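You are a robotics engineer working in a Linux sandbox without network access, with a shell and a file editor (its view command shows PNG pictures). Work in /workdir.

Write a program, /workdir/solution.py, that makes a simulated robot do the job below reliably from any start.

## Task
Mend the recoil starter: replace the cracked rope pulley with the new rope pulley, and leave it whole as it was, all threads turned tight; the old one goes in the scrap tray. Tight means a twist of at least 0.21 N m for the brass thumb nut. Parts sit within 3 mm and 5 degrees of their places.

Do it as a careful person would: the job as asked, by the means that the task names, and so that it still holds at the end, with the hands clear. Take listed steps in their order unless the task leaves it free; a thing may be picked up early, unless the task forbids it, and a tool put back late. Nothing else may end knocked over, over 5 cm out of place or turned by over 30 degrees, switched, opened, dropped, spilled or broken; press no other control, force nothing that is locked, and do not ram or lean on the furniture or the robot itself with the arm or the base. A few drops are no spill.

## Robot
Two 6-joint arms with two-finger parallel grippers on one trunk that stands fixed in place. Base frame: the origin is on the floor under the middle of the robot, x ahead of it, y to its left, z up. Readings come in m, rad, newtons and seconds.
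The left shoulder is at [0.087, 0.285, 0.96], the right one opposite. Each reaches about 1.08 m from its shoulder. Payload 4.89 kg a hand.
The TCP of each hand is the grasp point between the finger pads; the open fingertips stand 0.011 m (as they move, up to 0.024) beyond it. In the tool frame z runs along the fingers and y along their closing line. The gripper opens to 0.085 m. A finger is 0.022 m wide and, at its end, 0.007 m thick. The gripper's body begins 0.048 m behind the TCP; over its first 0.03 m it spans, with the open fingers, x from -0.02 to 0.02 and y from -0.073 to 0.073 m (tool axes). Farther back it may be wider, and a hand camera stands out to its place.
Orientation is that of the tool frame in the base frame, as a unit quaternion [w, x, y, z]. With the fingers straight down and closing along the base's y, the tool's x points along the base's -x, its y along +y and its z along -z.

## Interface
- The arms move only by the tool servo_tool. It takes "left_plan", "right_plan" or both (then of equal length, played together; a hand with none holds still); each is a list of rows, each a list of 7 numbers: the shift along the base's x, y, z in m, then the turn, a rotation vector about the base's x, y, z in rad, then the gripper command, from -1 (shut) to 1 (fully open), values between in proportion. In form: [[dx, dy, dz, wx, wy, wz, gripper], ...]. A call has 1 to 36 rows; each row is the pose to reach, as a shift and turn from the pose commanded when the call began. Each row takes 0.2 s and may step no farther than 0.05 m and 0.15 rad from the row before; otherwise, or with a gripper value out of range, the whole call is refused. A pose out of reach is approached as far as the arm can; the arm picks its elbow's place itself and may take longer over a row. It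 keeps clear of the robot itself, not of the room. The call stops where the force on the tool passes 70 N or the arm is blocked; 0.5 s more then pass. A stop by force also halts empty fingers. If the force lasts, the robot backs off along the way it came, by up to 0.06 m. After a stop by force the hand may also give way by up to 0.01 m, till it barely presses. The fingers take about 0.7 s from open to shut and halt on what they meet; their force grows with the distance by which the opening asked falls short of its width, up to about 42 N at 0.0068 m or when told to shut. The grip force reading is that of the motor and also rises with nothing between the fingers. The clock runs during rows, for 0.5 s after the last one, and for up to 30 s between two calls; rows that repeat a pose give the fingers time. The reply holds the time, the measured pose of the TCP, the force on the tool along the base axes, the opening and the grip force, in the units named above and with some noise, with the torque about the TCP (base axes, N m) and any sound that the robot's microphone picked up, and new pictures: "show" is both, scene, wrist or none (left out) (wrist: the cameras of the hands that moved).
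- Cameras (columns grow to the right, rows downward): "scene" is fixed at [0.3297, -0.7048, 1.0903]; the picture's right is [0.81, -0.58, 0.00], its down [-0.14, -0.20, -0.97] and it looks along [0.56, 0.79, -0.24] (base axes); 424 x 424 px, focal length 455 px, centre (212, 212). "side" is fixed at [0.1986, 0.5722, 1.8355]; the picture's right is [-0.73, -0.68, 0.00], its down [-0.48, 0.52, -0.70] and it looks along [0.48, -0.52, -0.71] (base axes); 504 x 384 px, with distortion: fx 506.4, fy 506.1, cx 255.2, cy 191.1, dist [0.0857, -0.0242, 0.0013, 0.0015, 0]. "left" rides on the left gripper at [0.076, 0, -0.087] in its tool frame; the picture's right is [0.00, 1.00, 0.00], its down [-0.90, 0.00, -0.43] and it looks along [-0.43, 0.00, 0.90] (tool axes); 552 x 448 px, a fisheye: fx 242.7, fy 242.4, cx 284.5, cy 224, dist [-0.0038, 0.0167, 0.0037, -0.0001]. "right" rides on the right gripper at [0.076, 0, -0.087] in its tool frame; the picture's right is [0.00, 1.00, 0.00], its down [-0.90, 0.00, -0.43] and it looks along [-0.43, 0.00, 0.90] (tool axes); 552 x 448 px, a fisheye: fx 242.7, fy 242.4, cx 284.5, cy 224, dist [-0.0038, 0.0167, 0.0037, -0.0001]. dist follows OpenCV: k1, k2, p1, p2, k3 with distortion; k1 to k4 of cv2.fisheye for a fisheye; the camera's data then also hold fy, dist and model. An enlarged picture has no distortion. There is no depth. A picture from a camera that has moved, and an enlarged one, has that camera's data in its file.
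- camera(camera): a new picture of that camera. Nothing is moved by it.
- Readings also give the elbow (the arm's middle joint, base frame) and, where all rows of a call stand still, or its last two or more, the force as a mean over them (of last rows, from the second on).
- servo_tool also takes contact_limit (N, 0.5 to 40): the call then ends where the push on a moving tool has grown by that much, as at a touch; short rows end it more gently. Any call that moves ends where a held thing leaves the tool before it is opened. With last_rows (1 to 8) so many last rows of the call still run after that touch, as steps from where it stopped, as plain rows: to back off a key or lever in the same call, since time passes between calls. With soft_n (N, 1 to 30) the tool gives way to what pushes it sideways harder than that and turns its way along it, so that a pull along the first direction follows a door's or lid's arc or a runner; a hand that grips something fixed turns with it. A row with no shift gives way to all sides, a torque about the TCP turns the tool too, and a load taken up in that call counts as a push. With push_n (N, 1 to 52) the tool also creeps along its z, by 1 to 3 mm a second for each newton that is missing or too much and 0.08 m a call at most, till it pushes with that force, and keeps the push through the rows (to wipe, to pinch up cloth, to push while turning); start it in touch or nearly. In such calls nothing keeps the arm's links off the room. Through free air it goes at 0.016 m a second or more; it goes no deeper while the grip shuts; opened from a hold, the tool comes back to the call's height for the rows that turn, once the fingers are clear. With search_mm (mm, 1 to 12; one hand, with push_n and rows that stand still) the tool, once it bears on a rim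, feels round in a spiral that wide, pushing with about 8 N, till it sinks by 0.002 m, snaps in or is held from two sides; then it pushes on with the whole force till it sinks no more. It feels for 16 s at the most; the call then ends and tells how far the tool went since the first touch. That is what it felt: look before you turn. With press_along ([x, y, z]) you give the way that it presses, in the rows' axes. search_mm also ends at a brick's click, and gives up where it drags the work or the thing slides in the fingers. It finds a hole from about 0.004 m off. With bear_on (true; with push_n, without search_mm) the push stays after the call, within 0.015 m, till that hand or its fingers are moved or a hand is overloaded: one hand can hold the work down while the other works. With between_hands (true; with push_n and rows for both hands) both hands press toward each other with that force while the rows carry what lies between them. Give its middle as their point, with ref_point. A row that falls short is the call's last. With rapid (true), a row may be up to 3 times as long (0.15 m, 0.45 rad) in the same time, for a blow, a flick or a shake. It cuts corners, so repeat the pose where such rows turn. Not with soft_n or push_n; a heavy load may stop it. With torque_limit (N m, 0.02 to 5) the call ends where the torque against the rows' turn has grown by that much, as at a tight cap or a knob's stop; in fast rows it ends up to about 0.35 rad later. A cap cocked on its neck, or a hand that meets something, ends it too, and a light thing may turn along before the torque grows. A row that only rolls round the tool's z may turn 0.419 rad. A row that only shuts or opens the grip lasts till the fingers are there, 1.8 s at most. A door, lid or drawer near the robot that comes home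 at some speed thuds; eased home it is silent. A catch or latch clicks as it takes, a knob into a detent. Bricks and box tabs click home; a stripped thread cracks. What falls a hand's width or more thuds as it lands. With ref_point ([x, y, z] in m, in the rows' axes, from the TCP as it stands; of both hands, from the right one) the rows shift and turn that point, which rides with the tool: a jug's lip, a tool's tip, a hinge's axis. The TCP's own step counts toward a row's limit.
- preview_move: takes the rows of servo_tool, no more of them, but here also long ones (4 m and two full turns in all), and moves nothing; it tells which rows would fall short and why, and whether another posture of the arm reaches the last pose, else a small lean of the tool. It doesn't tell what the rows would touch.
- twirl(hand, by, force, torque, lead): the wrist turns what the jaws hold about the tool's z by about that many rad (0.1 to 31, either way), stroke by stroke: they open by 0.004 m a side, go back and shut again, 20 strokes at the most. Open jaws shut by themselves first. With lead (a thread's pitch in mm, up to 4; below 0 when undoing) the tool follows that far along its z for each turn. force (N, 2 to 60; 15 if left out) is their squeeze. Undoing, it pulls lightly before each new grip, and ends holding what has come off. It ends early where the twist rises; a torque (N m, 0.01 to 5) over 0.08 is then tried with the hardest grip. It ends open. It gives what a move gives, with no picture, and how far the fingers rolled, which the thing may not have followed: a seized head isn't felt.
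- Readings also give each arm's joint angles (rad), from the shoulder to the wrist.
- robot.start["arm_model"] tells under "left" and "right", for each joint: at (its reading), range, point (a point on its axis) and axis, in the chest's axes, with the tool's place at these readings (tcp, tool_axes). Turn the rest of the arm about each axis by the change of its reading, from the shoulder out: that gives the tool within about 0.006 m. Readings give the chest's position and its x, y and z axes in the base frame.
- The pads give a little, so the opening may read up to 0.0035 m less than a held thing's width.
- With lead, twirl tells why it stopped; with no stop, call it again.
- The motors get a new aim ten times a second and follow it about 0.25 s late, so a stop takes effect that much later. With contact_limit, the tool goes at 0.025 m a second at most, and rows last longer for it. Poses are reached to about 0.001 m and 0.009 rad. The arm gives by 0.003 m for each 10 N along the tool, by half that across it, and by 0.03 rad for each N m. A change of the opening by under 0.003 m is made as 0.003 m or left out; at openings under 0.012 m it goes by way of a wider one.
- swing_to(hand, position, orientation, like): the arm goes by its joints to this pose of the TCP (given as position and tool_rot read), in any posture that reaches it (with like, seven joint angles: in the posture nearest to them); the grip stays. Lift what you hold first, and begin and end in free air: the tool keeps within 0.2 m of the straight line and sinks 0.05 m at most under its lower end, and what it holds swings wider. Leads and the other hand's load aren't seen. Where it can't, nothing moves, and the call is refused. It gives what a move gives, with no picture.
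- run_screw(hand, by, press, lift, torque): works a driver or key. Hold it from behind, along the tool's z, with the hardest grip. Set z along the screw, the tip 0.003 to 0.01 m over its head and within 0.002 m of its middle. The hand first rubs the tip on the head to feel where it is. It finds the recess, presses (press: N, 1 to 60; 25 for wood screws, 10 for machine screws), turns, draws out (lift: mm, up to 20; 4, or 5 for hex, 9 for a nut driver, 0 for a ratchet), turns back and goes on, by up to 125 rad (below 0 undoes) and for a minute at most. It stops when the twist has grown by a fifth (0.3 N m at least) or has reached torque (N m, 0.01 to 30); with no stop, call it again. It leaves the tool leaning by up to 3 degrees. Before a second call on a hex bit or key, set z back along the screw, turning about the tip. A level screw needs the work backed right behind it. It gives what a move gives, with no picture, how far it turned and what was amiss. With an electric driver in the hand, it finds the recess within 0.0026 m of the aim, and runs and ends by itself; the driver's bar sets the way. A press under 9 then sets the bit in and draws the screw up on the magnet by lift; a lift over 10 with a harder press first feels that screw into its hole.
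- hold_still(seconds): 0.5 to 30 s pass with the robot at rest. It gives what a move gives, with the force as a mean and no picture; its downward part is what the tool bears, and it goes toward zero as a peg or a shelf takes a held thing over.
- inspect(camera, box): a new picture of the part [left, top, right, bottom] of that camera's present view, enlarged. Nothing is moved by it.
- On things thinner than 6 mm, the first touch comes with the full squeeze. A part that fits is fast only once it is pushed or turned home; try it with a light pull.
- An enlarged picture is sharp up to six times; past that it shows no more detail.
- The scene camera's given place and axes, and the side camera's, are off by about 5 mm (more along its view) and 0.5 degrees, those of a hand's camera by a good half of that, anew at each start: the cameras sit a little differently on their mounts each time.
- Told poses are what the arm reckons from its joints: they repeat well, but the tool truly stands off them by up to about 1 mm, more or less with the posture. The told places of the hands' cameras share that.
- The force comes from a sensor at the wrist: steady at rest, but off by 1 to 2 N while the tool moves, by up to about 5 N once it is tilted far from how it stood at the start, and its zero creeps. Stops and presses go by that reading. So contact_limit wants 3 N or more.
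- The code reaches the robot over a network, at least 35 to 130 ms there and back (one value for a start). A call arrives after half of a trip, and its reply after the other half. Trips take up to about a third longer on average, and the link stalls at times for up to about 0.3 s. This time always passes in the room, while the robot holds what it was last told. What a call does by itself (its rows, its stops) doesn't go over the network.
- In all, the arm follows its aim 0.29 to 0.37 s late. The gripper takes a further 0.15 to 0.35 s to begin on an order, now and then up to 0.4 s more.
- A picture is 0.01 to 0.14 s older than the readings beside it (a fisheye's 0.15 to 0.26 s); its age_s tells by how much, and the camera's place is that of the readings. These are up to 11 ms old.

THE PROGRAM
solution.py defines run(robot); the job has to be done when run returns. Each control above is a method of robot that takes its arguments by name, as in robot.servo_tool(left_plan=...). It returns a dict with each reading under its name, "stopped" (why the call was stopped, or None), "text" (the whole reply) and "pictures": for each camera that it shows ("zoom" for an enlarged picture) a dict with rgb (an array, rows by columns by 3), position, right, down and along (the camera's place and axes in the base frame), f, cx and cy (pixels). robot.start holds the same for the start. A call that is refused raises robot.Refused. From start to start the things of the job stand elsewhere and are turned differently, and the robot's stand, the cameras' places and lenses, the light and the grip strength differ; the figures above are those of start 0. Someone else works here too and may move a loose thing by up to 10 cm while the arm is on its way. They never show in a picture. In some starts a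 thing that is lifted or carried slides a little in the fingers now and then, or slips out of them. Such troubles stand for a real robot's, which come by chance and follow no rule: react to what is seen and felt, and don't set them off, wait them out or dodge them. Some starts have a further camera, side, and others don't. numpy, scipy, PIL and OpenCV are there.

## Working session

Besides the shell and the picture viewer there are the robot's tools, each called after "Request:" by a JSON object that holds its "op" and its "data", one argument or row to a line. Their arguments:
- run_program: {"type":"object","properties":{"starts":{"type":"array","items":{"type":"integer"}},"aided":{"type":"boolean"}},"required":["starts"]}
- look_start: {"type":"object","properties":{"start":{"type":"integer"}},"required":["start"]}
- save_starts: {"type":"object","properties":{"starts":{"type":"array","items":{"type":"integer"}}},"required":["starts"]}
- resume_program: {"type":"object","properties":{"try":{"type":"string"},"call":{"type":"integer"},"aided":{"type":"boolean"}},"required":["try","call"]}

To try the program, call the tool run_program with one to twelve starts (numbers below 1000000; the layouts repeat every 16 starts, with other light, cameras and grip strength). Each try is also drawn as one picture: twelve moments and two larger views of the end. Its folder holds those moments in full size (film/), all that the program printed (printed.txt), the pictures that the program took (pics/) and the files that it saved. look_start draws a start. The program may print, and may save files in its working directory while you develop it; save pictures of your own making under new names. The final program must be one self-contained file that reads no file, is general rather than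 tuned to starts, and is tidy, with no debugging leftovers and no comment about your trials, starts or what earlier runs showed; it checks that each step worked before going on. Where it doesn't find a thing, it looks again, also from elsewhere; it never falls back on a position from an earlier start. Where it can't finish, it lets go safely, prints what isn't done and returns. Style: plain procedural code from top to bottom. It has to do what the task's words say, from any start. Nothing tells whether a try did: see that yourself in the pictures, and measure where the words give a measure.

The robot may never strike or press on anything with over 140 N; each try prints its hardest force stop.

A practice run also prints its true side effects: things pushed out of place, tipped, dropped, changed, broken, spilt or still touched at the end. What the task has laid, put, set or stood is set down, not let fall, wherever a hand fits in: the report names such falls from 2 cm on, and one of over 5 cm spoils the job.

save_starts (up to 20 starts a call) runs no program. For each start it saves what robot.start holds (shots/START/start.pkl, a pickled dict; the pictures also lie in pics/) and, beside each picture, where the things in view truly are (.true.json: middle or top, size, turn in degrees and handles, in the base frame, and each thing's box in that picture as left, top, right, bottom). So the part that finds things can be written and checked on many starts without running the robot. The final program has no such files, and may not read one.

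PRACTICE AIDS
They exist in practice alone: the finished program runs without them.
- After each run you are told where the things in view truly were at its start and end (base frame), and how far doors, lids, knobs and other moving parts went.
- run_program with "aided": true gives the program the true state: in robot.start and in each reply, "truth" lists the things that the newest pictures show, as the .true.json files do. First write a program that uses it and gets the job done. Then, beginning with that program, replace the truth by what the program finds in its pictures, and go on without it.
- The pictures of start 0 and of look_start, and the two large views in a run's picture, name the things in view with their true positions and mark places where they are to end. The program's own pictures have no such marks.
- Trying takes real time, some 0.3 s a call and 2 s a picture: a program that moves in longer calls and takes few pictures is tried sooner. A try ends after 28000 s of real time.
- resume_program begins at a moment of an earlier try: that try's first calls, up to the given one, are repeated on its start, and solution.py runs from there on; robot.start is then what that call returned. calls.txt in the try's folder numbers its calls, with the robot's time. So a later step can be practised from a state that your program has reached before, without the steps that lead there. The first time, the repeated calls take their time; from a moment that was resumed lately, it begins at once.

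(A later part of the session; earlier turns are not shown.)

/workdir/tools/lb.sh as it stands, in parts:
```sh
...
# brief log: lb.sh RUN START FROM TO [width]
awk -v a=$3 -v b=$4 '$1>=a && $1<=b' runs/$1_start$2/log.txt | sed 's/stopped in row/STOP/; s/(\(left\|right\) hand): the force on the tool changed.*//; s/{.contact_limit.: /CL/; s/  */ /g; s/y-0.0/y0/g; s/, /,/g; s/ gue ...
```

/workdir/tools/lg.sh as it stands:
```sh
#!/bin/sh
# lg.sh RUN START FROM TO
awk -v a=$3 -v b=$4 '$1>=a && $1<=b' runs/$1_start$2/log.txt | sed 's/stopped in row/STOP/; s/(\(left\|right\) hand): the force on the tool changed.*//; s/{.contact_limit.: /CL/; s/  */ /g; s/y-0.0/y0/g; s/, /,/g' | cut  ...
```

Request:
{"op": "run_program", "data": {
  "starts": [23,24,26,29,30,31],
  "aided": true
}}

```text
start 23: the program ran to its end; ended at 1599 s after 872 calls; force stops 0; side effects: none; picture: runs/033_start23/film.png
truly, at the start (base frame, m): new rope pulley middle [0.924, -0.274, 0.766], turned 18.0 degrees; pawl middle [0.864, 0.176, 0.802], turned 28.0 degrees; pawl middle [0.846, 0.204, 0.802], turned -152.0 degrees; friction plate middle [0.855, 0.19, 0.816], turned -90.0 degrees; brass thumb nut middle [0.855, 0.19, 0.83], turned -90.0 degrees; cracked rope pulley middle [0.855, 0.19, 0.786], turned -90.0 degrees; scrap top [0.942, -0.035, 0.75], turned -90.0 degrees; starter housing middle [0.855, 0.19, 0.789], turned -90.0 degrees
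truly, at the end (base frame, m): new rope pulley middle [0.856, 0.191, 0.786], turned 90.0 degrees; pawl middle [0.865, 0.177, 0.802], turned 28.0 degrees; pawl middle [0.846, 0.205, 0.802], turned -152.0 degrees; friction plate middle [0.856, 0.191, 0.816], turned 166.0 degrees; brass thumb nut middle [0.856, 0.191, 0.83], turned 141.0 degrees; cracked rope pulley middle [0.943, -0.035, 0.77], turned -106.0 degrees; scrap top [0.942, -0.035, 0.75], turned -90.0 degrees
Trying to take off the thumb nut: dropped for the test.
Trying to take off the friction plate: dropped for the test.
Trying to take off the far pawl: it slipped out of the fingers.
Trying to lay the cracked pulley in the tray: dropped for the test.
Trying to fit the new pulley: it is no longer between the fingers.
Trying to fit the new pulley: dropped for the test.
Trying to fit the new pulley: it slipped out of the fingers.
Trying to fit the near pawl: it slipped out of the fingers.
Trying to fit the near pawl: it slipped out of the fingers.
Trying to fit the friction plate: dropped for the test.
Trying to fit and tighten the thumb nut: dropped for the test.
The starter is mended.

start 24: the program ran to its end; ended at 1030 s after 573 calls; force stops 0; side effects: none; picture: runs/033_start24/film.png
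truly, at the start (base frame, m): new rope pulley middle [0.784, -0.172, 0.766], turned 136.0 degrees; pawl middle [0.864, 0.226, 0.802], turned 28.0 degrees; friction plate middle [0.855, 0.24, 0.816], turned -90.0 degrees; brass thumb nut middle [0.855, 0.24, 0.83], turned -90.0 degrees; cracked rope pulley middle [0.855, 0.24, 0.786], turned -90.0 degrees; scrap top [0.779, 0.031, 0.75], turned -147.0 degrees; scrap tray middle [0.779, 0.031, 0.759], turned -147.0 degrees; starter housing middle [0.855, 0.24, 0.789], turned -90.0 degrees
truly, at the end (base frame, m): new rope pulley middle [0.854, 0.239, 0.786], turned 90.0 degrees; pawl middle [0.863, 0.225, 0.802], turned 28.0 degrees; pawl middle [0.845, 0.253, 0.802], turned -152.0 degrees; friction plate middle [0.854, 0.239, 0.816], turned -91.0 degrees; brass thumb nut middle [0.854, 0.239, 0.83], turned -116.0 degrees; cracked rope pulley middle [0.779, 0.03, 0.77], turned -90.0 degrees; scrap top [0.778, 0.03, 0.75], turned -147.0 degrees
Trying to take off the thumb nut: dropped for the test.
Trying to take off the friction plate: dropped for the test.
Trying to lay the cracked pulley in the tray: dropped for the test.
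Trying to fit the new pulley: dropped for the test.
Trying to fit the friction plate: dropped for the test.
Trying to fit and tighten the thumb nut: dropped for the test.
The starter is mended.

start 26: the program ran to its end; ended at 973 s after 550 calls; force stops 0; side effects: none; picture: runs/033_start26/film.png
truly, at the start (base frame, m): new rope pulley middle [0.801, -0.216, 0.766], turned 20.0 degrees; friction plate middle [0.855, 0.19, 0.816], turned -90.0 degrees; brass thumb nut middle [0.855, 0.19, 0.83], turned -90.0 degrees; cracked rope pulley middle [0.855, 0.19, 0.786], turned -90.0 degrees; scrap top [0.865, -0.03, 0.75], turned -90.0 degrees; starter housing middle [0.855, 0.19, 0.789], turned -90.0 degrees
truly, at the end (base frame, m): new rope pulley middle [0.855, 0.189, 0.786], turned 90.0 degrees; pawl middle [0.865, 0.175, 0.802], turned 28.0 degrees; pawl middle [0.846, 0.203, 0.802], turned -152.0 degrees; friction plate middle [0.855, 0.189, 0.816], turned 178.0 degrees; brass thumb nut middle [0.855, 0.189, 0.83], turned 0.0 degrees; cracked rope pulley middle [0.864, -0.031, 0.77], turned -106.0 degrees; scrap top [0.865, -0.031, 0.75], turned -90.0 degrees
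Trying to take off the thumb nut: dropped for the test.
Trying to take off the friction plate: dropped for the test.
Trying to lay the cracked pulley in the tray: dropped for the test.
Trying to fit the new pulley: dropped for the test.
Trying to fit the friction plate: dropped for the test.
Trying to fit and tighten the thumb nut: dropped for the test.
The starter is mended.

start 29: the program ran to its end; ended at 490 s after 257 calls; force stops 0; side effects: none; picture: runs/033_start29/film.png
truly, at the start (base frame, m): new rope pulley middle [0.798, -0.243, 0.766], turned -92.0 degrees; pawl middle [0.846, 0.204, 0.802], turned -152.0 degrees; friction plate middle [0.855, 0.19, 0.816], turned -90.0 degrees; brass thumb nut middle [0.855, 0.19, 0.83], turned -90.0 degrees; cracked rope pulley middle [0.855, 0.19, 0.786], turned -90.0 degrees; scrap top [0.866, -0.008, 0.75], turned 99.0 degrees; starter housing middle [0.855, 0.19, 0.789], turned -90.0 degrees
truly, at the end (base frame, m): new rope pulley middle [0.798, -0.243, 0.766], turned -92.0 degrees; pawl middle [0.828, 0.42, 0.745], turned -90.0 degrees; pawl middle [0.883, 0.368, 0.745], turned -89.0 degrees; friction plate middle [0.747, 0.36, 0.747], turned -90.0 degrees; brass thumb nut middle [0.815, 0.352, 0.747], turned -25.0 degrees; cracked rope pulley middle [0.861, 0.119, 0.802], turned -87.0 degrees; scrap top [0.867, -0.01, 0.75], turned 99.0 degrees
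truly, parts that move: brown carton back bottom flap turns from 90 (shut) to 0 (open) degrees: 0 at the start, 0 to 0 on the way, 0 at the end; brown carton right wall turns from 90 (shut) to 0 (open) degrees: 2 at the start, 2 to 2 on the way, 2 at the end; brown carton back wall turns from 90 (shut) to 0 (open) degrees: 178 at the start, 178 to 178 on the way, 178 at the end; brown carton right top flap turns from 90 (shut) to 0 (open) degrees: -0 at the start, -0 to -0 on the way, -0 at the end; brown carton back top flap turns from 90 (shut) to 0 (open) degrees: 0 at the start, 0 to 0 on the way, 0 at the end
Trying to take off the thumb nut: dropped for the test.
Trying to take off the friction plate: dropped for the test.
Trying to lay the cracked pulley in the tray: dropped for the test.
Trying to lay the cracked pulley in the tray: the left hand cannot get there.
Trying to lay the cracked pulley in the tray: the left hand cannot get there.
Trying to lay the cracked pulley in the tray: the left hand cannot get there.
Trying to lay the cracked pulley in the tray: the left hand cannot get there.
Trying to lay the cracked pulley in the tray: the left hand cannot get there.
Trying to lay the cracked pulley in the tray: the left hand cannot get there.
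Trying to lay the cracked pulley in the tray: the left hand cannot get there.
Not done: lay the cracked pulley in the tray; fit the new pulley; fit the near pawl; fit the far pawl; fit the friction plate; fit and tighten the thumb nut

start 30: the program ran to its end; ended at 969 s after 544 calls; force stops 0; side effects: none; picture: runs/033_start30/film.png
truly, at the start (base frame, m): new rope pulley middle [0.955, -0.165, 0.766], turned 108.0 degrees; pawl middle [0.896, 0.254, 0.802], turned -152.0 degrees; friction plate middle [0.905, 0.24, 0.816], turned -90.0 degrees; brass thumb nut middle [0.905, 0.24, 0.83], turned -90.0 degrees; cracked rope pulley middle [0.905, 0.24, 0.786], turned -90.0 degrees; scrap top [0.849, 0.009, 0.75], turned -81.0 degrees; scrap tray middle [0.849, 0.009, 0.759], turned -81.0 degrees; starter board middle [0.905, 0.04, 0.743], turned -90.0 degrees
truly, at the end (base frame, m): new rope pulley middle [0.907, 0.24, 0.786], turned 90.0 degrees; pawl middle [0.916, 0.226, 0.802], turned 29.0 degrees; pawl middle [0.898, 0.254, 0.802], turned -151.0 degrees; friction plate middle [0.907, 0.24, 0.816], turned 180.0 degrees; brass thumb nut middle [0.906, 0.24, 0.83], turned 4.0 degrees; cracked rope pulley middle [0.849, 0.012, 0.77], turned -90.0 degrees; scrap top [0.85, 0.009, 0.75], turned -81.0 degrees
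Trying to take off the thumb nut: dropped for the test.
Trying to take off the friction plate: dropped for the test.
Trying to lay the cracked pulley in the tray: dropped for the test.
Trying to fit the new pulley: dropped for the test.
Trying to fit the friction plate: dropped for the test.
Trying to fit and tighten the thumb nut: dropped for the test.
The starter is mended.

start 31: the program ran to its end; ended at 1246 s after 640 calls; force stops 0; side effects: none; picture: runs/033_start31/film.png
truly, at the start (base frame, m): new rope pulley middle [0.954, -0.298, 0.766], turned -72.0 degrees; pawl middle [0.914, 0.126, 0.802], turned 28.0 degrees; pawl middle [0.896, 0.154, 0.802], turned -152.0 degrees; friction plate middle [0.905, 0.14, 0.816], turned -90.0 degrees; brass thumb nut middle [0.905, 0.14, 0.83], turned -90.0 degrees; cracked rope pulley middle [0.905, 0.14, 0.786], turned -90.0 degrees; scrap top [0.969, -0.088, 0.75], turned 74.0 degrees; starter board middle [0.905, -0.06, 0.743], turned -90.0 degrees; starter housing middle [0.905, 0.14, 0.789], turned -90.0 degrees; scrap tray middle [0.969, -0.088, 0.759], turned 74.0 degrees
truly, at the end (base frame, m): new rope pulley middle [0.906, 0.139, 0.786], turned -89.0 degrees; pawl middle [0.915, 0.125, 0.802], turned 29.0 degrees; pawl middle [0.896, 0.153, 0.802], turned -152.0 degrees; friction plate middle [0.906, 0.139, 0.816], turned -86.0 degrees; brass thumb nut middle [0.905, 0.139, 0.83], turned -86.0 degrees; cracked rope pulley middle [0.967, -0.089, 0.77], turned -103.0 degrees; scrap top [0.969, -0.089, 0.75], turned 74.0 degrees
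Trying to take off the thumb nut: dropped for the test.
Trying to take off the friction plate: dropped for the test.
Trying to lay the cracked pulley in the tray: dropped for the test.
Trying to fit the new pulley: dropped for the test.
Trying to fit the new pulley: the spot on the bench is not free.
Trying to set it down: the spot on the bench is not free.
Trying to set it down: the spot on the bench is not free.
Trying to fit the friction plate: dropped for the test.
Trying to fit and tighten the thumb nut: dropped for the test.
The starter is mended.
```

```bash
cd /workdir && export OMP_NUM_THREADS=1; n=$(grep "INJECTED DROP cracked" runs/033_start29/log.txt | awk '{print $1}'); tools/lg.sh 033 29 $((n+2)) $((n+14)) 170 | grep -v "> "; echo; n=$(grep "INJECTED DROP new" runs/033_start31/log.txt | awk '{print $1}'); tools/lg.sh 033 31 $((n+2)) $((n+62)) 160 | grep -v "> [lc]\|> f" | head -70
```

```text
213 407.0 . l (858.8 133.5 879.7 y-11.5 t2.3) w68.4 F [-0.5,1.2,1.1] Tz -0.01 j-0.01 
213 407.0 ! TROUBLE carry dropped for the test
214 408.9 . l (858.8 133.9 959.2 y-11.5 t2.3) w68.4 F [0.0,1.2,0.0] Tz -0.02 j-0.02 
215 410.6 . l (778.9 134.0 996.1 y0.2 t11.5) w68.4 F [-0.3,0.5,0.8] Tz -0.01 j0.21 
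216 410.6 recognise OLD_PULLEY(860.1 129.0 784.3 y3.3 t27.9)s0.73 true (861 119 756 y-87 t28)
217 415.5 . l (860.8 129.5 928.7 y0.1 t0.4) w68.4 F [-0.5,1.0,0.9] Tz -0.02 j0.19 
218 415.5 recognise OLD_PULLEY(860.3 128.8 784.2 y3.0 t27.9)s0.76 true (861 119 756 y-87 t28)
218 415.5 plan OLD_PULLEY turn 0 w57 shift 0 (862.6 110.9 818.9 y-22.4 t26.9)
219 418.2 . l (862.0 96.1 886.9 y-15.8 t19.9) w68.4 F [1.1,1.1,1.0] Tz 0.04 j0.08 
219 418.2 ! TROUBLE reach_for the left hand cannot get there
219 418.2 ! TROUBLE take the left hand cannot get there
220 419.3 . l (860.5 96.8 906.3 y-15.6 t19.7) w68.4 F [1.8,1.2,1.0] Tz 0.07 j0.09 
221 421.4 . l (779.6 129.4 995.8 y-0.3 t11.4) w68.4 F [-0.5,1.6,0.9] Tz -0.04 j0.21 
222 421.4 recognise OLD_PULLEY(859.7 128.7 784.5 y3.4 t27.9)s0.72 true (861 119 756 y-87 t28)
223 426.4 . l (860.2 129.0 929.5 y0.0 t0.2) w68.4 F [-0.8,1.2,1.0] Tz 0.01 j0.19 
224 426.4 recognise OLD_PULLEY(860.1 129.0 784.6 y3.1 t27.9)s0.76 true (861 119 756 y-87 t28)
224 426.4 plan OLD_PULLEY turn 0 w57 shift 0 (862.4 111.1 819.3 y-22.4 t26.9)
225 429.0 . l (862.2 95.6 886.0 y-16.1 t20.1) w68.4 F [0.5,0.8,2.0] Tz 0.02 j0.08 
225 429.0 ! TROUBLE reach_for the left hand cannot get there
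225 429.0 ! TROUBLE take the left hand cannot get there

363 746.7 . r (788.3 -187.9 804.1 y4.5 t0.1) w68.4 F [0.6,-0.3,-0.5] Tz 0.01 j-0.05 
363 746.7 ! TROUBLE carry dropped for the test
363 746.7 ! TROUBLE park dropped for the test
363 746.7 ! TROUBLE hand_over dropped for the test
364 748.3 . r (788.4 -187.9 804.1 y4.5 t0.0) w80.4 F [0.3,-0.3,-0.4] Tz 0.01 j-0.05 
365 750.1 . r (788.4 -187.7 875.1 y4.5 t0.0) w80.4 F [0.5,-0.9,-0.9] Tz -0.01 j-0.05 
365 750.1 > hand_over new pulley right
365 750.1 > map_bench 
366 752.1 . r (788.8 -187.8 955.2 y4.5 t0.0) w80.4 F [0.0,-0.8,-1.0] Tz -0.01 j-0.05 
367 753.7 . r (795.2 -212.6 994.7 y0.1 t11.6) w80.4 F [0.3,0.3,-0.8] Tz -0.01 j-0.10 
369 755.6 . r (794.7 -212.2 1050.1 y0.2 t11.6) w80.4 F [0.3,-1.0,-0.8] Tz 0.0 j-0.10 
370 759.0 . r (509.8 -419.6 1049.9 y0.3 t0.4) w80.4 F [0.1,0.2,0.0] Tz 0.01 j0.31 
371 762.6 . l (795.2 137.2 994.5 y0.1 t11.6) w80.4 F [-0.3,0.4,-0.3] Tz 0.02 j0.21 
372 762.6 > take right new pulley
372 762.6 > reach_for right new pulley 
372 762.6 > search right new pulley 
373 764.6 . l (795.2 137.6 1050.2 y0.1 t11.6) w80.4 F [-0.7,0.2,0.1] Tz 0.0 j0.21 
374 768.2 . l (510.7 419.7 1050.1 y-0.2 t0.1) w80.4 F [0.1,0.0,0.4] Tz 0.03 j-0.30 
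375 771.2 . r (707.9 -187.8 994.7 y-0.1 t11.5) w80.4 F [-0.1,-0.9,-0.4] Tz 0.02 j-0.16 
376 771.2 recognise NEW_PULLEY(840.2 -221.9 739.2 y8.3 t0.0)s0.80 true (838 -221 746 y-82 t0)
377 776.2 . r (839.9 -221.9 884.0 y-0.1 t0.1) w80.4 F [0.3,0.0,-0.1] Tz 0.02 j-0.08 
378 776.2 recognise NEW_PULLEY(838.3 -221.6 739.8 y8.3 t0.0)s0.93 true (838 -221 746 y-82 t0)
379 778.2 . r (838.6 -221.4 838.4 y8.5 t0.0) w80.4 F [0.3,-0.8,0.9] Tz 0.02 j0.07 
380 778.2 locate NEW_PULLEY guess (838.3 -221.6 739.8 y8.3 t0.0) -> (838.2 -221.3 739.8 y8.3 t0.0) s0.93 true (838 -221 746 y-82 t0)
381 779.8 . r (838.6 -221.4 838.4 y8.5 t0.0) w80.4 F [0.4,-0.9,0.8] Tz 0.02 j0.07 
382 781.1 . r (838.7 -221.5 823.7 y8.5 t0.0) w80.4 F [0.6,-0.4,-0.2] Tz 0.03 j0.07 
383 784.4 . r (838.8 -221.2 779.0 y8.0 t0.1) w80.4 F [0.2,-1.2,0.0] Tz 0.03 j0.06 CL3.0} 
384 784.4 locate NEW_PULLEY guess (838.2 -221.3 739.8 y8.3 t0.0) -> (838.0 -221.6 739.8 y8.3 t0.0) s0.90 true (838 -221 746 y-82 t0)
385 786.1 . r (838.2 -221.6 778.4 y8.0 t0.1) w80.4 F [0.4,-0.3,0.4] Tz 0.03 j0.06 
386 788.1 . r (838.0 -221.5 780.8 y8.5 t0.1) w57.9 F [-1.2,-0.6,5.1] Tz -0.02 j0.07 
386 788.1 > park right 
387 790.5 . r (837.8 -221.7 808.8 y8.5 t0.1) w57.9 F [0.4,-0.9,-2.0] Tz 0.01 j0.07 CL10} 
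388 794.0 . r (729.2 -111.6 803.9 y0.2 t0.1) w57.9 F [1.0,-0.6,-1.7] Tz 0.01 j-0.25 
389 794.0 locate NEW_PULLEY guess (729.3 -111.6 762.9 y0.0 t0.2) -> (729.4 -111.2 762.9 y0.0 t0.2) s0.85 true (729 -111 769 y-90 t0)
390 796.3 . r (729.1 -112.0 787.7 y0.2 t0.1) w57.9 F [0.3,-0.8,-1.0] Tz 0.03 j-0.24 CL3.0} 
391 798.9 . r (729.3 -112.1 774.7 y-0.3 t0.0) w57.9 F [1.2,-1.0,0.3] Tz 0.03 j-0.25 CL3.0} 
392 798.9 locate NEW_PULLEY guess (729.4 -111.7 733.7 y-0.6 t0.1) -> (728.6 -111.5 733.7 y-0.4 t0.1) s0.86 true (729 -112 740 y-90 t0)
393 801.0 . r (729.7 -112.6 787.8 y-0.3 t0.0) w57.9 F [1.1,-0.6,-1.9] Tz 0.02 j-0.25 CL3.0} 
394 803.6 . r (729.8 -112.7 774.9 y-0.3 t0.0) w57.9 F [0.5,-0.8,0.1] Tz 0.0 j-0.25 CL3.0} STOP 9 
394 803.6 ! TROUBLE park the spot on the bench is not free
394 803.6 ! TROUBLE hand_over the spot on the bench is not free
394 803.6 > park right
395 806.0 . r (729.6 -112.8 803.5 y-0.3 t0.0) w57.9 F [0.5,-0.3,-1.3] Tz -0.01 j-0.25 CL10} 
396 808.4 . r (730.2 -32.7 803.7 y0.2 t0.0) w57.9 F [-0.3,-0.3,-1.8] Tz 0.02 j-0.35 
397 808.4 locate NEW_PULLEY guess (729.4 -32.1 762.7 y0.2 t0.1) -> (730.3 -32.5 762.7 y-0.1 t0.1) s0.85 true (730 -33 769 y-90 t0)
398 810.7 . r (729.3 -32.4 787.4 y0.1 t0.0) w57.9 F [0.2,-0.1,-1.1] Tz 0.0 j-0.35 CL3.0} 
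399 813.5 . r (729.3 -32.2 774.7 y0.2 t0.0) w57.9 F [0.9,-0.2,0.1] Tz 0.03 j-0.35 CL3.0} STOP 9 
400 813.5 locate NEW_PULLEY guess (729.4 -32.0 733.7 y-0.1 t0.1) -> (729.1 -32.1 733.7 y0.0 t0.1) s0.86 true (729 -32 740 y-90 t0)
401 815.7 . r (729.4 -32.3 787.8 y0.1 t0.0) w57.9 F [0.6,-0.8,-2.3] Tz 0.01 j-0.35 CL3.0} 
402 818.4 . r (729.4 -32.4 774.8 y0.2 t0.0) w57.9 F [0.9,-0.7,0.2] Tz 0.04 j-0.35 CL3.0} STOP 9 
402 818.4 ! TROUBLE park the spot on the bench is not free
402 818.4 > park right
403 820.7 . r (729.3 -32.2 804.0 y0.1 t0.0) w57.9 F [0.2,-0.7,-1.4] Tz 0.0 j-0.35 CL10} 
404 823.1 . r (729.0 47.9 804.0 y0.1 t0.0) w57.9 F [0.2,-0.7,-1.0] Tz 0.02 j-0.44 
405 823.1 locate NEW_PULLEY guess (728.8 48.0 763.0 y-0.1 t0.1) -> (728.6 48.5 763.0 y0 t0.1) s0.82 true (729 48 769 y-90 t0)
406 825.5 . r (729.5 47.7 787.4 y0.2 t0.0) w57.9 F [-0.3,-0.6,-0.9] Tz 0.03 j-0.44 CL3.0} 
407 827.9 . r (729.6 47.9 774.9 y-0.3 t0.0) w57.9 F [0.6,-0.6,-0.5] Tz 0.01 j-0.45 CL3.0} STOP 9 
408 827.9 locate NEW_PULLEY guess (729.2 48.5 733.9 y-0.5 t0.1) -> (729.6 48.4 733.9 y-0.4 t0.1) s0.81 true (729 48 740 y-90 t0)
409 830.1 . r (729.7 47.7 788.3 y-0.5 t0.1) w57.9 F [0.5,-0.2,-2.0] Tz 0.0 j-0.45 CL3.0} 
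410 832.7 . r (729.3 47.5 774.8 y-0.3 t0.1) w57.9 F [0.0,-0.9,0.5] Tz 0.02 j-0.45 CL3.0} STOP 10 
410 832.7 ! TROUBLE park the spot on the bench is not free
411 833.8 . r (729.3 47.5 774.8 y-0.3 t0.0) w57.9 F [0.5,-0.3,0.2] Tz 0.02 j-0.45 CL3.0} STOP 2 
412 835.4 . r (729.3 47.5 774.8 y-0.3 t0.0) w70.5 F [0.3,-0.7,-0.1] Tz 0.01 j-0.45 
413 837.6 . r (729.2 47.2 874.8 y-0.3 t0.0) w70.5 F [0.2,-0.1,-0.8] Tz -0.01 j-0.45 
413 837.6 > take left new pulley
413 837.6 > reach_for left new pulley 
413 837.6 > search left new pulley 
414 839.6 . r (729.0 47.3 954.4 y-0.3 t0.0) w70.5 F [0.2,-0.4,-0.8] Tz -0.01 j-0.45 
415 843.8 . r (510.1 -419.5 1050.4 y0.2 t0.1) w70.5 F [1.0,-0.4,-0.5] Tz 0.0 j0.30 
416 847.4 . l (648.9 47.8 994.9 y-0.1 t11.6) w80.4 F [-0.5,0.6,0.2] Tz 0.0 j0.39 
```

```bash
cd /workdir && export OMP_NUM_THREADS=1; n=$(grep "calibrate right" runs/033_start31/log.txt | awk '{print $1}' | head -1); tools/lg.sh 033 31 $((n-4)) $((n+24)) 170 | grep -v "> [l]\|> f" | head -50
```

```text
 0 0.0 > persist find the parts 
 0 0.0 > search left starter 
 1 1.7 . r (663.4 -194.8 1049.9 y-0.1 t0.0) w85.2 F [-0.3,-0.7,-0.6] Tz -0.02 j-0.15 
 2 4.5 . r (510.4 -419.2 1050.0 y-0.1 t0.0) w85.2 F [0.7,0.2,0.4] Tz 0.0 j0.30 
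 3 6.8 . l (769.8 200.4 999.9 y0.1 t11.5) w85.2 F [-0.4,-0.1,0.5] Tz 0.03 j0.13 
 4 6.8 recognise STARTER(905.0 137.4 743.0 y0 t0.0)s0.82 true (905 140 746 y-90 t0)
 5 14.0 . l (904.9 137.7 887.8 y0.2 t0.3) w85.2 F [0.2,0.0,0.4] Tz 0.02 j0.17 
 6 14.0 recognise STARTER(905.1 138.1 743.0 y0.5 t0.0)s0.87 true (905 140 746 y-90 t0)
 6 14.0 > calibrate left starter 
 7 16.1 . l (905.4 138.2 882.8 y0.2 t0.2) w85.2 F [0.5,0.7,0.6] Tz 0.02 j0.17 
 8 16.1 locate STARTER guess (905.1 138.1 743.0 y0.5 t0.0) -> (904.7 138.0 743.0 y0.4 t0.0) s0.89 true (905 140 746 y-90 t0)
 9 18.3 . l (905.3 138.3 883.3 y-80.3 t0.2) w85.2 F [0.1,0.3,0.8] Tz 0.0 j-1.23 
 10 19.7 . l (905.4 138.3 882.7 y-79.9 t0.2) w85.2 F [0.5,0.2,0.3] Tz -0.01 j-1.22 
 11 19.7 locate STARTER guess (904.7 138.0 743.0 y0.4 t0.0) -> (904.6 138.4 743.0 y-0.2 t0.0) s0.87 true (905 140 746 y-90 t0)
 12 22.7 . l (905.3 138.2 882.7 y80.5 t0.2) w85.2 F [0.4,0.3,0.2] Tz 0.02 j1.57 
 13 24.1 . l (905.3 138.2 882.6 y80.3 t0.3) w85.2 F [0.4,0.1,0.5] Tz 0.02 j1.57 
 14 24.1 locate STARTER guess (904.7 138.0 743.0 y0.4 t0.0) -> (905.4 138.1 743.0 y0.1 t0.0) s0.89 true (905 140 746 y-90 t0)
 15 26.4 . l (905.3 138.1 883.0 y0.3 t0.2) w85.2 F [-0.3,0.3,-0.2] Tz 0.0 j0.17 
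 16 27.8 . l (905.3 138.2 882.8 y0.3 t0.2) w85.2 F [-0.5,0.2,-0.1] Tz 0.0 j0.18 
 17 27.8 locate STARTER guess (904.7 138.0 743.0 y0.4 t0.0) -> (904.8 138.0 743.0 y0.2 t0.0) s0.89 true (905 140 746 y-90 t0)
 18 30.6 . l (905.3 138.2 882.9 y0.3 t0.2) w0.0 F [-0.3,0.2,0.2] Tz 0.0 j0.18 
 19 32.0 . l (905.1 138.2 879.2 y-0.2 t0.3) w0.0 F [0.7,-0.1,0.3] Tz 0.05 j0.17 
 20 35.6 . l (905.0 137.9 861.1 y-0.2 t0.3) w0.0 F [-0.1,0.2,1.3] Tz 0.01 j0.17 CL3.0} STOP 15 
 21 37.2 . l (904.9 137.8 885.9 y-0.2 t0.3) w0.0 F [0.6,0.4,-0.2] Tz -0.01 j0.17 
 21 37.2 > map_bench 
 22 39.4 . l (904.2 138.9 965.2 y-0.2 t0.4) w0.0 F [0.5,0.0,-0.1] Tz 0.0 j0.17 
 23 43.7 . l (510.6 419.9 1050.1 y0.1 t0.3) w0.0 F [0.7,-0.3,-0.4] Tz 0.0 j-0.30 
 24 47.1 . r (795.2 -211.3 994.4 y0 t11.1) w85.2 F [-0.2,-0.7,-0.8] Tz 0.02 j-0.11 
```

```bash
cd /workdir && export OMP_NUM_THREADS=1; grep -n "calibrate" runs/033_start31/log.txt; n=$(grep "calibrate right" runs/033_start31/log.txt | awk '{print $1}' | head -1); echo $n; grep " r (\|NEW_PULLEY\|calibrate\|TROUBLE" runs/033_start31/log.txt | sed 's/stopped in row/STOP/; s/(\(left\|right\) hand): the force on the tool changed.*//; s/  */ /g' | awk '$1>=325 && $1<=362' | cut -c1-160
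```

```text
9:  6   14.0  > calibrate  left starter   
410:307  647.0    > calibrate  right cracked pulley   

326 677.5 . r (745.8 74.7 839.4 y33.3 t37.8) w80.4 F [0.4, -0.7, -0.8] Tz 0.06 j0.14 
328 679.1 . r (745.9 74.8 839.4 y33.3 t37.8) w80.4 F [0.4, -0.8, -0.7] Tz 0.06 j0.14 
329 680.5 . r (756.1 79.9 827.9 y33.3 t38.3) w80.4 F [-0.1, -0.7, -0.2] Tz 0.03 j0.13 
330 683.5 . r (780.3 93.4 792.9 y32.7 t38.2) w80.4 F [0.1, -0.7, -0.6] Tz 0.05 j0.13 {'contact_limit': 3.0} 
332 685.2 . r (780.4 93.3 793.1 y32.7 t38.2) w80.4 F [0.1, -1.1, -0.5] Tz 0.08 j0.13 
333 687.0 . r (780.7 93.2 795.1 y33.3 t38.1) w57.9 F [-0.1, -1.1, 1.9] Tz 0.04 j0.13 
334 690.6 . r (780.8 93.1 852.1 y33.2 t38.1) w57.9 F [0.3, -1.2, -2.3] Tz 0.06 j0.13 {'contact_limit': 10} 
335 695.4 . r (960.5 -87.9 839.2 y20.0 t15.8) w57.9 F [-0.6, -0.3, -1.9] Tz -0.01 j0.14 
338 698.9 . r (964.1 -90.3 800.8 y20.0 t15.8) w57.9 F [0.2, 0.3, -1.6] Tz -0.01 j0.14 {'contact_limit': 3.0} 
339 701.5 . r (963.9 -90.2 787.0 y19.9 t15.8) w57.9 F [0.5, -0.5, 0.2] Tz 0.08 j0.14 {'contact_limit': 3.0} STOP 10 
340 703.1 . r (963.9 -90.3 787.1 y19.9 t15.9) w80.4 F [0.3, -0.8, -0.5] Tz 0.07 j0.14 
341 704.9 . r (964.0 -90.3 847.5 y19.9 t15.9) w80.4 F [0.4, -0.9, -1.0] Tz 0.04 j0.14 
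344 707.7 . r (964.3 -90.2 927.0 y19.9 t15.9) w80.4 F [0.7, -0.8, -0.7] Tz 0.02 j0.14 
345 710.4 . r (795.1 -212.2 995.1 y-0.0 t11.4) w80.4 F [0.2, -0.5, -0.6] Tz 0.01 j-0.10 
347 712.3 . r (795.2 -212.2 1049.7 y-0.0 t11.4) w80.4 F [-0.1, -0.3, -0.4] Tz 0.0 j-0.10 
348 715.7 . r (510.2 -419.6 1049.7 y0.2 t0.2) w80.4 F [1.0, -0.3, -1.2] Tz 0.01 j0.30 
353 729.1 . r (950.2 -296.1 843.5 y17.9 t0.3) w80.4 F [0.1, -0.6, 0.6] Tz 0.01 j0.32 
354 729.1 locate NEW_PULLEY guess (950.3 -296.0 744.8 y17.7 t0.0) -> (954.0 -299.2 739.5 y17.6 t0.0) s0.90 true (954 -299 746 y-72 t0)
355 730.7 . r (950.2 -296.2 843.5 y17.8 t0.3) w80.4 F [0.1, -0.6, 0.6] Tz 0.01 j0.32 
356 732.1 . r (954.0 -299.1 823.3 y17.2 t0.3) w80.4 F [0.6, -0.4, -0.1] Tz 0.03 j0.32 
357 735.4 . r (954.2 -299.2 778.1 y17.2 t0.3) w80.4 F [1.0, -0.3, 0.6] Tz 0.0 j0.32 {'contact_limit': 3.0} 
358 735.4 locate NEW_PULLEY guess (954.0 -299.2 739.5 y17.6 t0.0) -> (953.9 -299.0 739.5 y17.6 t0.0) s0.87 true (954 -299 746 y-72 t0)
359 737.1 . r (954.2 -299.1 778.0 y17.4 t0.2) w80.4 F [0.4, -0.6, -0.3] Tz 0.01 j0.32 
360 738.9 . r (954.3 -299.3 780.8 y17.9 t0.1) w57.9 F [-0.4, -1.1, 4.1] Tz -0.04 j0.33 
361 741.0 . r (954.4 -299.3 801.5 y17.8 t0.2) w57.9 F [0.3, -0.6, -1.6] Tz 0.0 j0.33 {'contact_limit': 10} 
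```

```bash
cd /workdir && sed 's/stopped in row/STOP/; s/(\(left\|right\) hand): the force on the tool changed.*//; s/  */ /g' runs/033_start31/log.txt | awk '$1>=296 && $1<=333' | grep -v "^[0-9]* [0-9.]* \. l" | cut -c1-165 | head -48
```

```text
296 620.7 > park left 
296 620.7 > carry left 
297 624.9 !! INJECTED DROP cracked pulley row 5 of 16
299 629.4 ! TROUBLE carry dropped for the test
299 629.4 ! TROUBLE park dropped for the test
299 629.4 ! TROUBLE hand_over dropped for the test
299 629.4 > free_hand left
301 632.4 > free_hand right
301 632.4 > take right cracked pulley 
301 632.4 > reach_for right cracked pulley 
301 632.4 > search right cracked pulley 
304 642.5 . r (706.7 84.7 994.6 y-0.0 t11.4) w85.2 F [0.2, -0.9, 0.0] Tz 0.03 j-0.52 
305 642.5 recognise OLD_PULLEY(789.5 102.5 763.3 y2.8 t22.0)s0.87 true (787 97 733 y-87 t22)
306 647.0 . r (789.5 102.5 908.2 y-0.1 t0.1) w85.2 F [-0.4, -0.4, 0.1] Tz 0.02 j-0.47 
307 647.0 recognise OLD_PULLEY(790.5 102.3 764.6 y2.7 t21.9)s0.87 true (787 97 733 y-87 t22)
307 647.0 > calibrate right cracked pulley 
307 647.0 plan OLD_PULLEY turn 0 w57 shift 0 (773.2 93.8 801.2 y33.4 t37.6)
308 650.4 . r (773.6 93.6 871.3 y33.3 t37.5) w85.2 F [0.7, -0.3, -0.5] Tz 0.03 j0.13 
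309 650.4 locate OLD_PULLEY guess (790.5 102.3 764.6 y2.7 t21.9) -> (788.9 99.2 762.0 y2.8 t21.9) s0.85 true (787 97 733 y-87 t22)
309 650.4 plan OLD_PULLEY turn 0 w57 shift 0 (771.6 90.7 798.6 y33.3 t37.6)
310 652.5 . r (773.1 93.9 871.1 y-35.3 t37.9) w85.2 F [0.3, -1.1, -0.7] Tz 0.09 j-1.18 
311 653.9 . r (773.2 93.7 870.9 y-41.8 t37.5) w85.2 F [0.7, -0.3, -0.4] Tz 0.03 j-1.27 
312 653.9 locate OLD_PULLEY guess (788.9 99.2 762.0 y2.8 t21.9) -> (791.7 103.1 764.9 y2.8 t21.9) s0.85 true (787 97 733 y-87 t22)
313 656.5 . r (773.6 93.5 871.1 y108.1 t37.4) w85.2 F [0.1, -0.5, -0.6] Tz 0.01 j1.45 
314 657.9 . r (773.5 93.5 870.9 y113.7 t37.4) w85.2 F [0.7, -1.1, -0.9] Tz 0.09 j1.53 
315 657.9 locate OLD_PULLEY guess (788.9 99.2 762.0 y2.8 t21.9) -> (792.2 94.9 762.6 y2.9 t21.9) s0.83 true (787 97 733 y-87 t22)
316 659.9 . r (773.7 93.7 871.5 y33.1 t37.4) w85.2 F [0.5, -0.9, -1.2] Tz 0.05 j0.13 
317 661.3 . r (773.8 93.6 871.7 y33.3 t37.5) w85.2 F [0.3, -1.0, -1.2] Tz 0.05 j0.13 
318 661.3 locate OLD_PULLEY guess (788.9 99.2 762.0 y2.8 t21.9) -> (788.9 99.4 762.1 y2.8 t21.9) s0.86 true (787 97 733 y-87 t22)
319 663.0 . r (773.7 93.7 871.6 y33.3 t37.5) w80.4 F [0.4, -1.0, -1.2] Tz 0.06 j0.13 
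319 663.0 plan OLD_PULLEY turn 0 w57 shift 0 (775.5 90.6 800.0 y33.0 t38.1)
320 664.7 . r (775.6 91.2 815.4 y33.3 t38.0) w80.4 F [-0.1, -0.5, -1.0] Tz 0.03 j0.13 
321 669.9 . r (775.5 91.0 786.2 y32.8 t38.0) w80.4 F [0.8, -1.3, 0.3] Tz 0.11 j0.13 {'contact_limit': 3.0} STOP 23 
322 671.5 . r (775.8 91.0 811.4 y32.7 t37.9) w80.4 F [0.5, -1.0, -1.2] Tz 0.06 j0.13 
323 673.2 . r (775.6 90.7 854.9 y32.7 t37.9) w80.4 F [0.0, -0.8, -1.3] Tz 0.04 j0.13 
324 675.0 . r (780.9 89.1 855.2 y35.5 t16.2) w80.4 F [0.6, -0.6, -0.6] Tz 0.04 j0.16 
325 675.0 locate OLD_PULLEY guess (797.9 101.8 756.5 y2.8 t0.0) -> (795.8 100.7 755.5 y2.8 t22.3) s0.87 true (787 97 733 y-87 t22)
325 675.0 plan OLD_PULLEY turn 0 w57 shift 0 (778.2 92.1 791.9 y33.0 t38.0)
325 675.0 plan OLD_PULLEY turn 0 w57 shift 0 (778.2 92.1 791.9 y33.0 t38.0)
326 677.5 . r (745.8 74.7 839.4 y33.3 t37.8) w80.4 F [0.4, -0.7, -0.8] Tz 0.06 j0.14 
327 677.5 locate OLD_PULLEY guess (795.8 100.7 755.5 y2.8 t22.3) -> (798.0 101.7 756.5 y2.8 t22.3) s0.78 true (787 97 733 y-87 t22)
327 677.5 plan OLD_PULLEY turn 0 w57 shift 0 (780.4 93.1 792.9 y33.0 t38.0)
327 677.5 plan OLD_PULLEY turn 0 w57 shift 0 (780.4 93.1 792.9 y33.0 t38.0)
328 679.1 . r (745.9 74.8 839.4 y33.3 t37.8) w80.4 F [0.4, -0.8, -0.7] Tz 0.06 j0.14 
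329 680.5 . r (756.1 79.9 827.9 y33.3 t38.3) w80.4 F [-0.1, -0.7, -0.2] Tz 0.03 j0.13 
330 683.5 . r (780.3 93.4 792.9 y32.7 t38.2) w80.4 F [0.1, -0.7, -0.6] Tz 0.05 j0.13 {'contact_limit': 3.0} 
331 683.5 locate OLD_PULLEY guess (798.0 101.7 756.5 y2.8 t22.3) -> (797.7 101.7 756.4 y2.8 t22.3) s0.76 true (787 97 733 y-87 t22)
332 685.2 . r (780.4 93.3 793.1 y32.7 t38.2) w80.4 F [0.1, -1.1, -0.5] Tz 0.08 j0.13 
```

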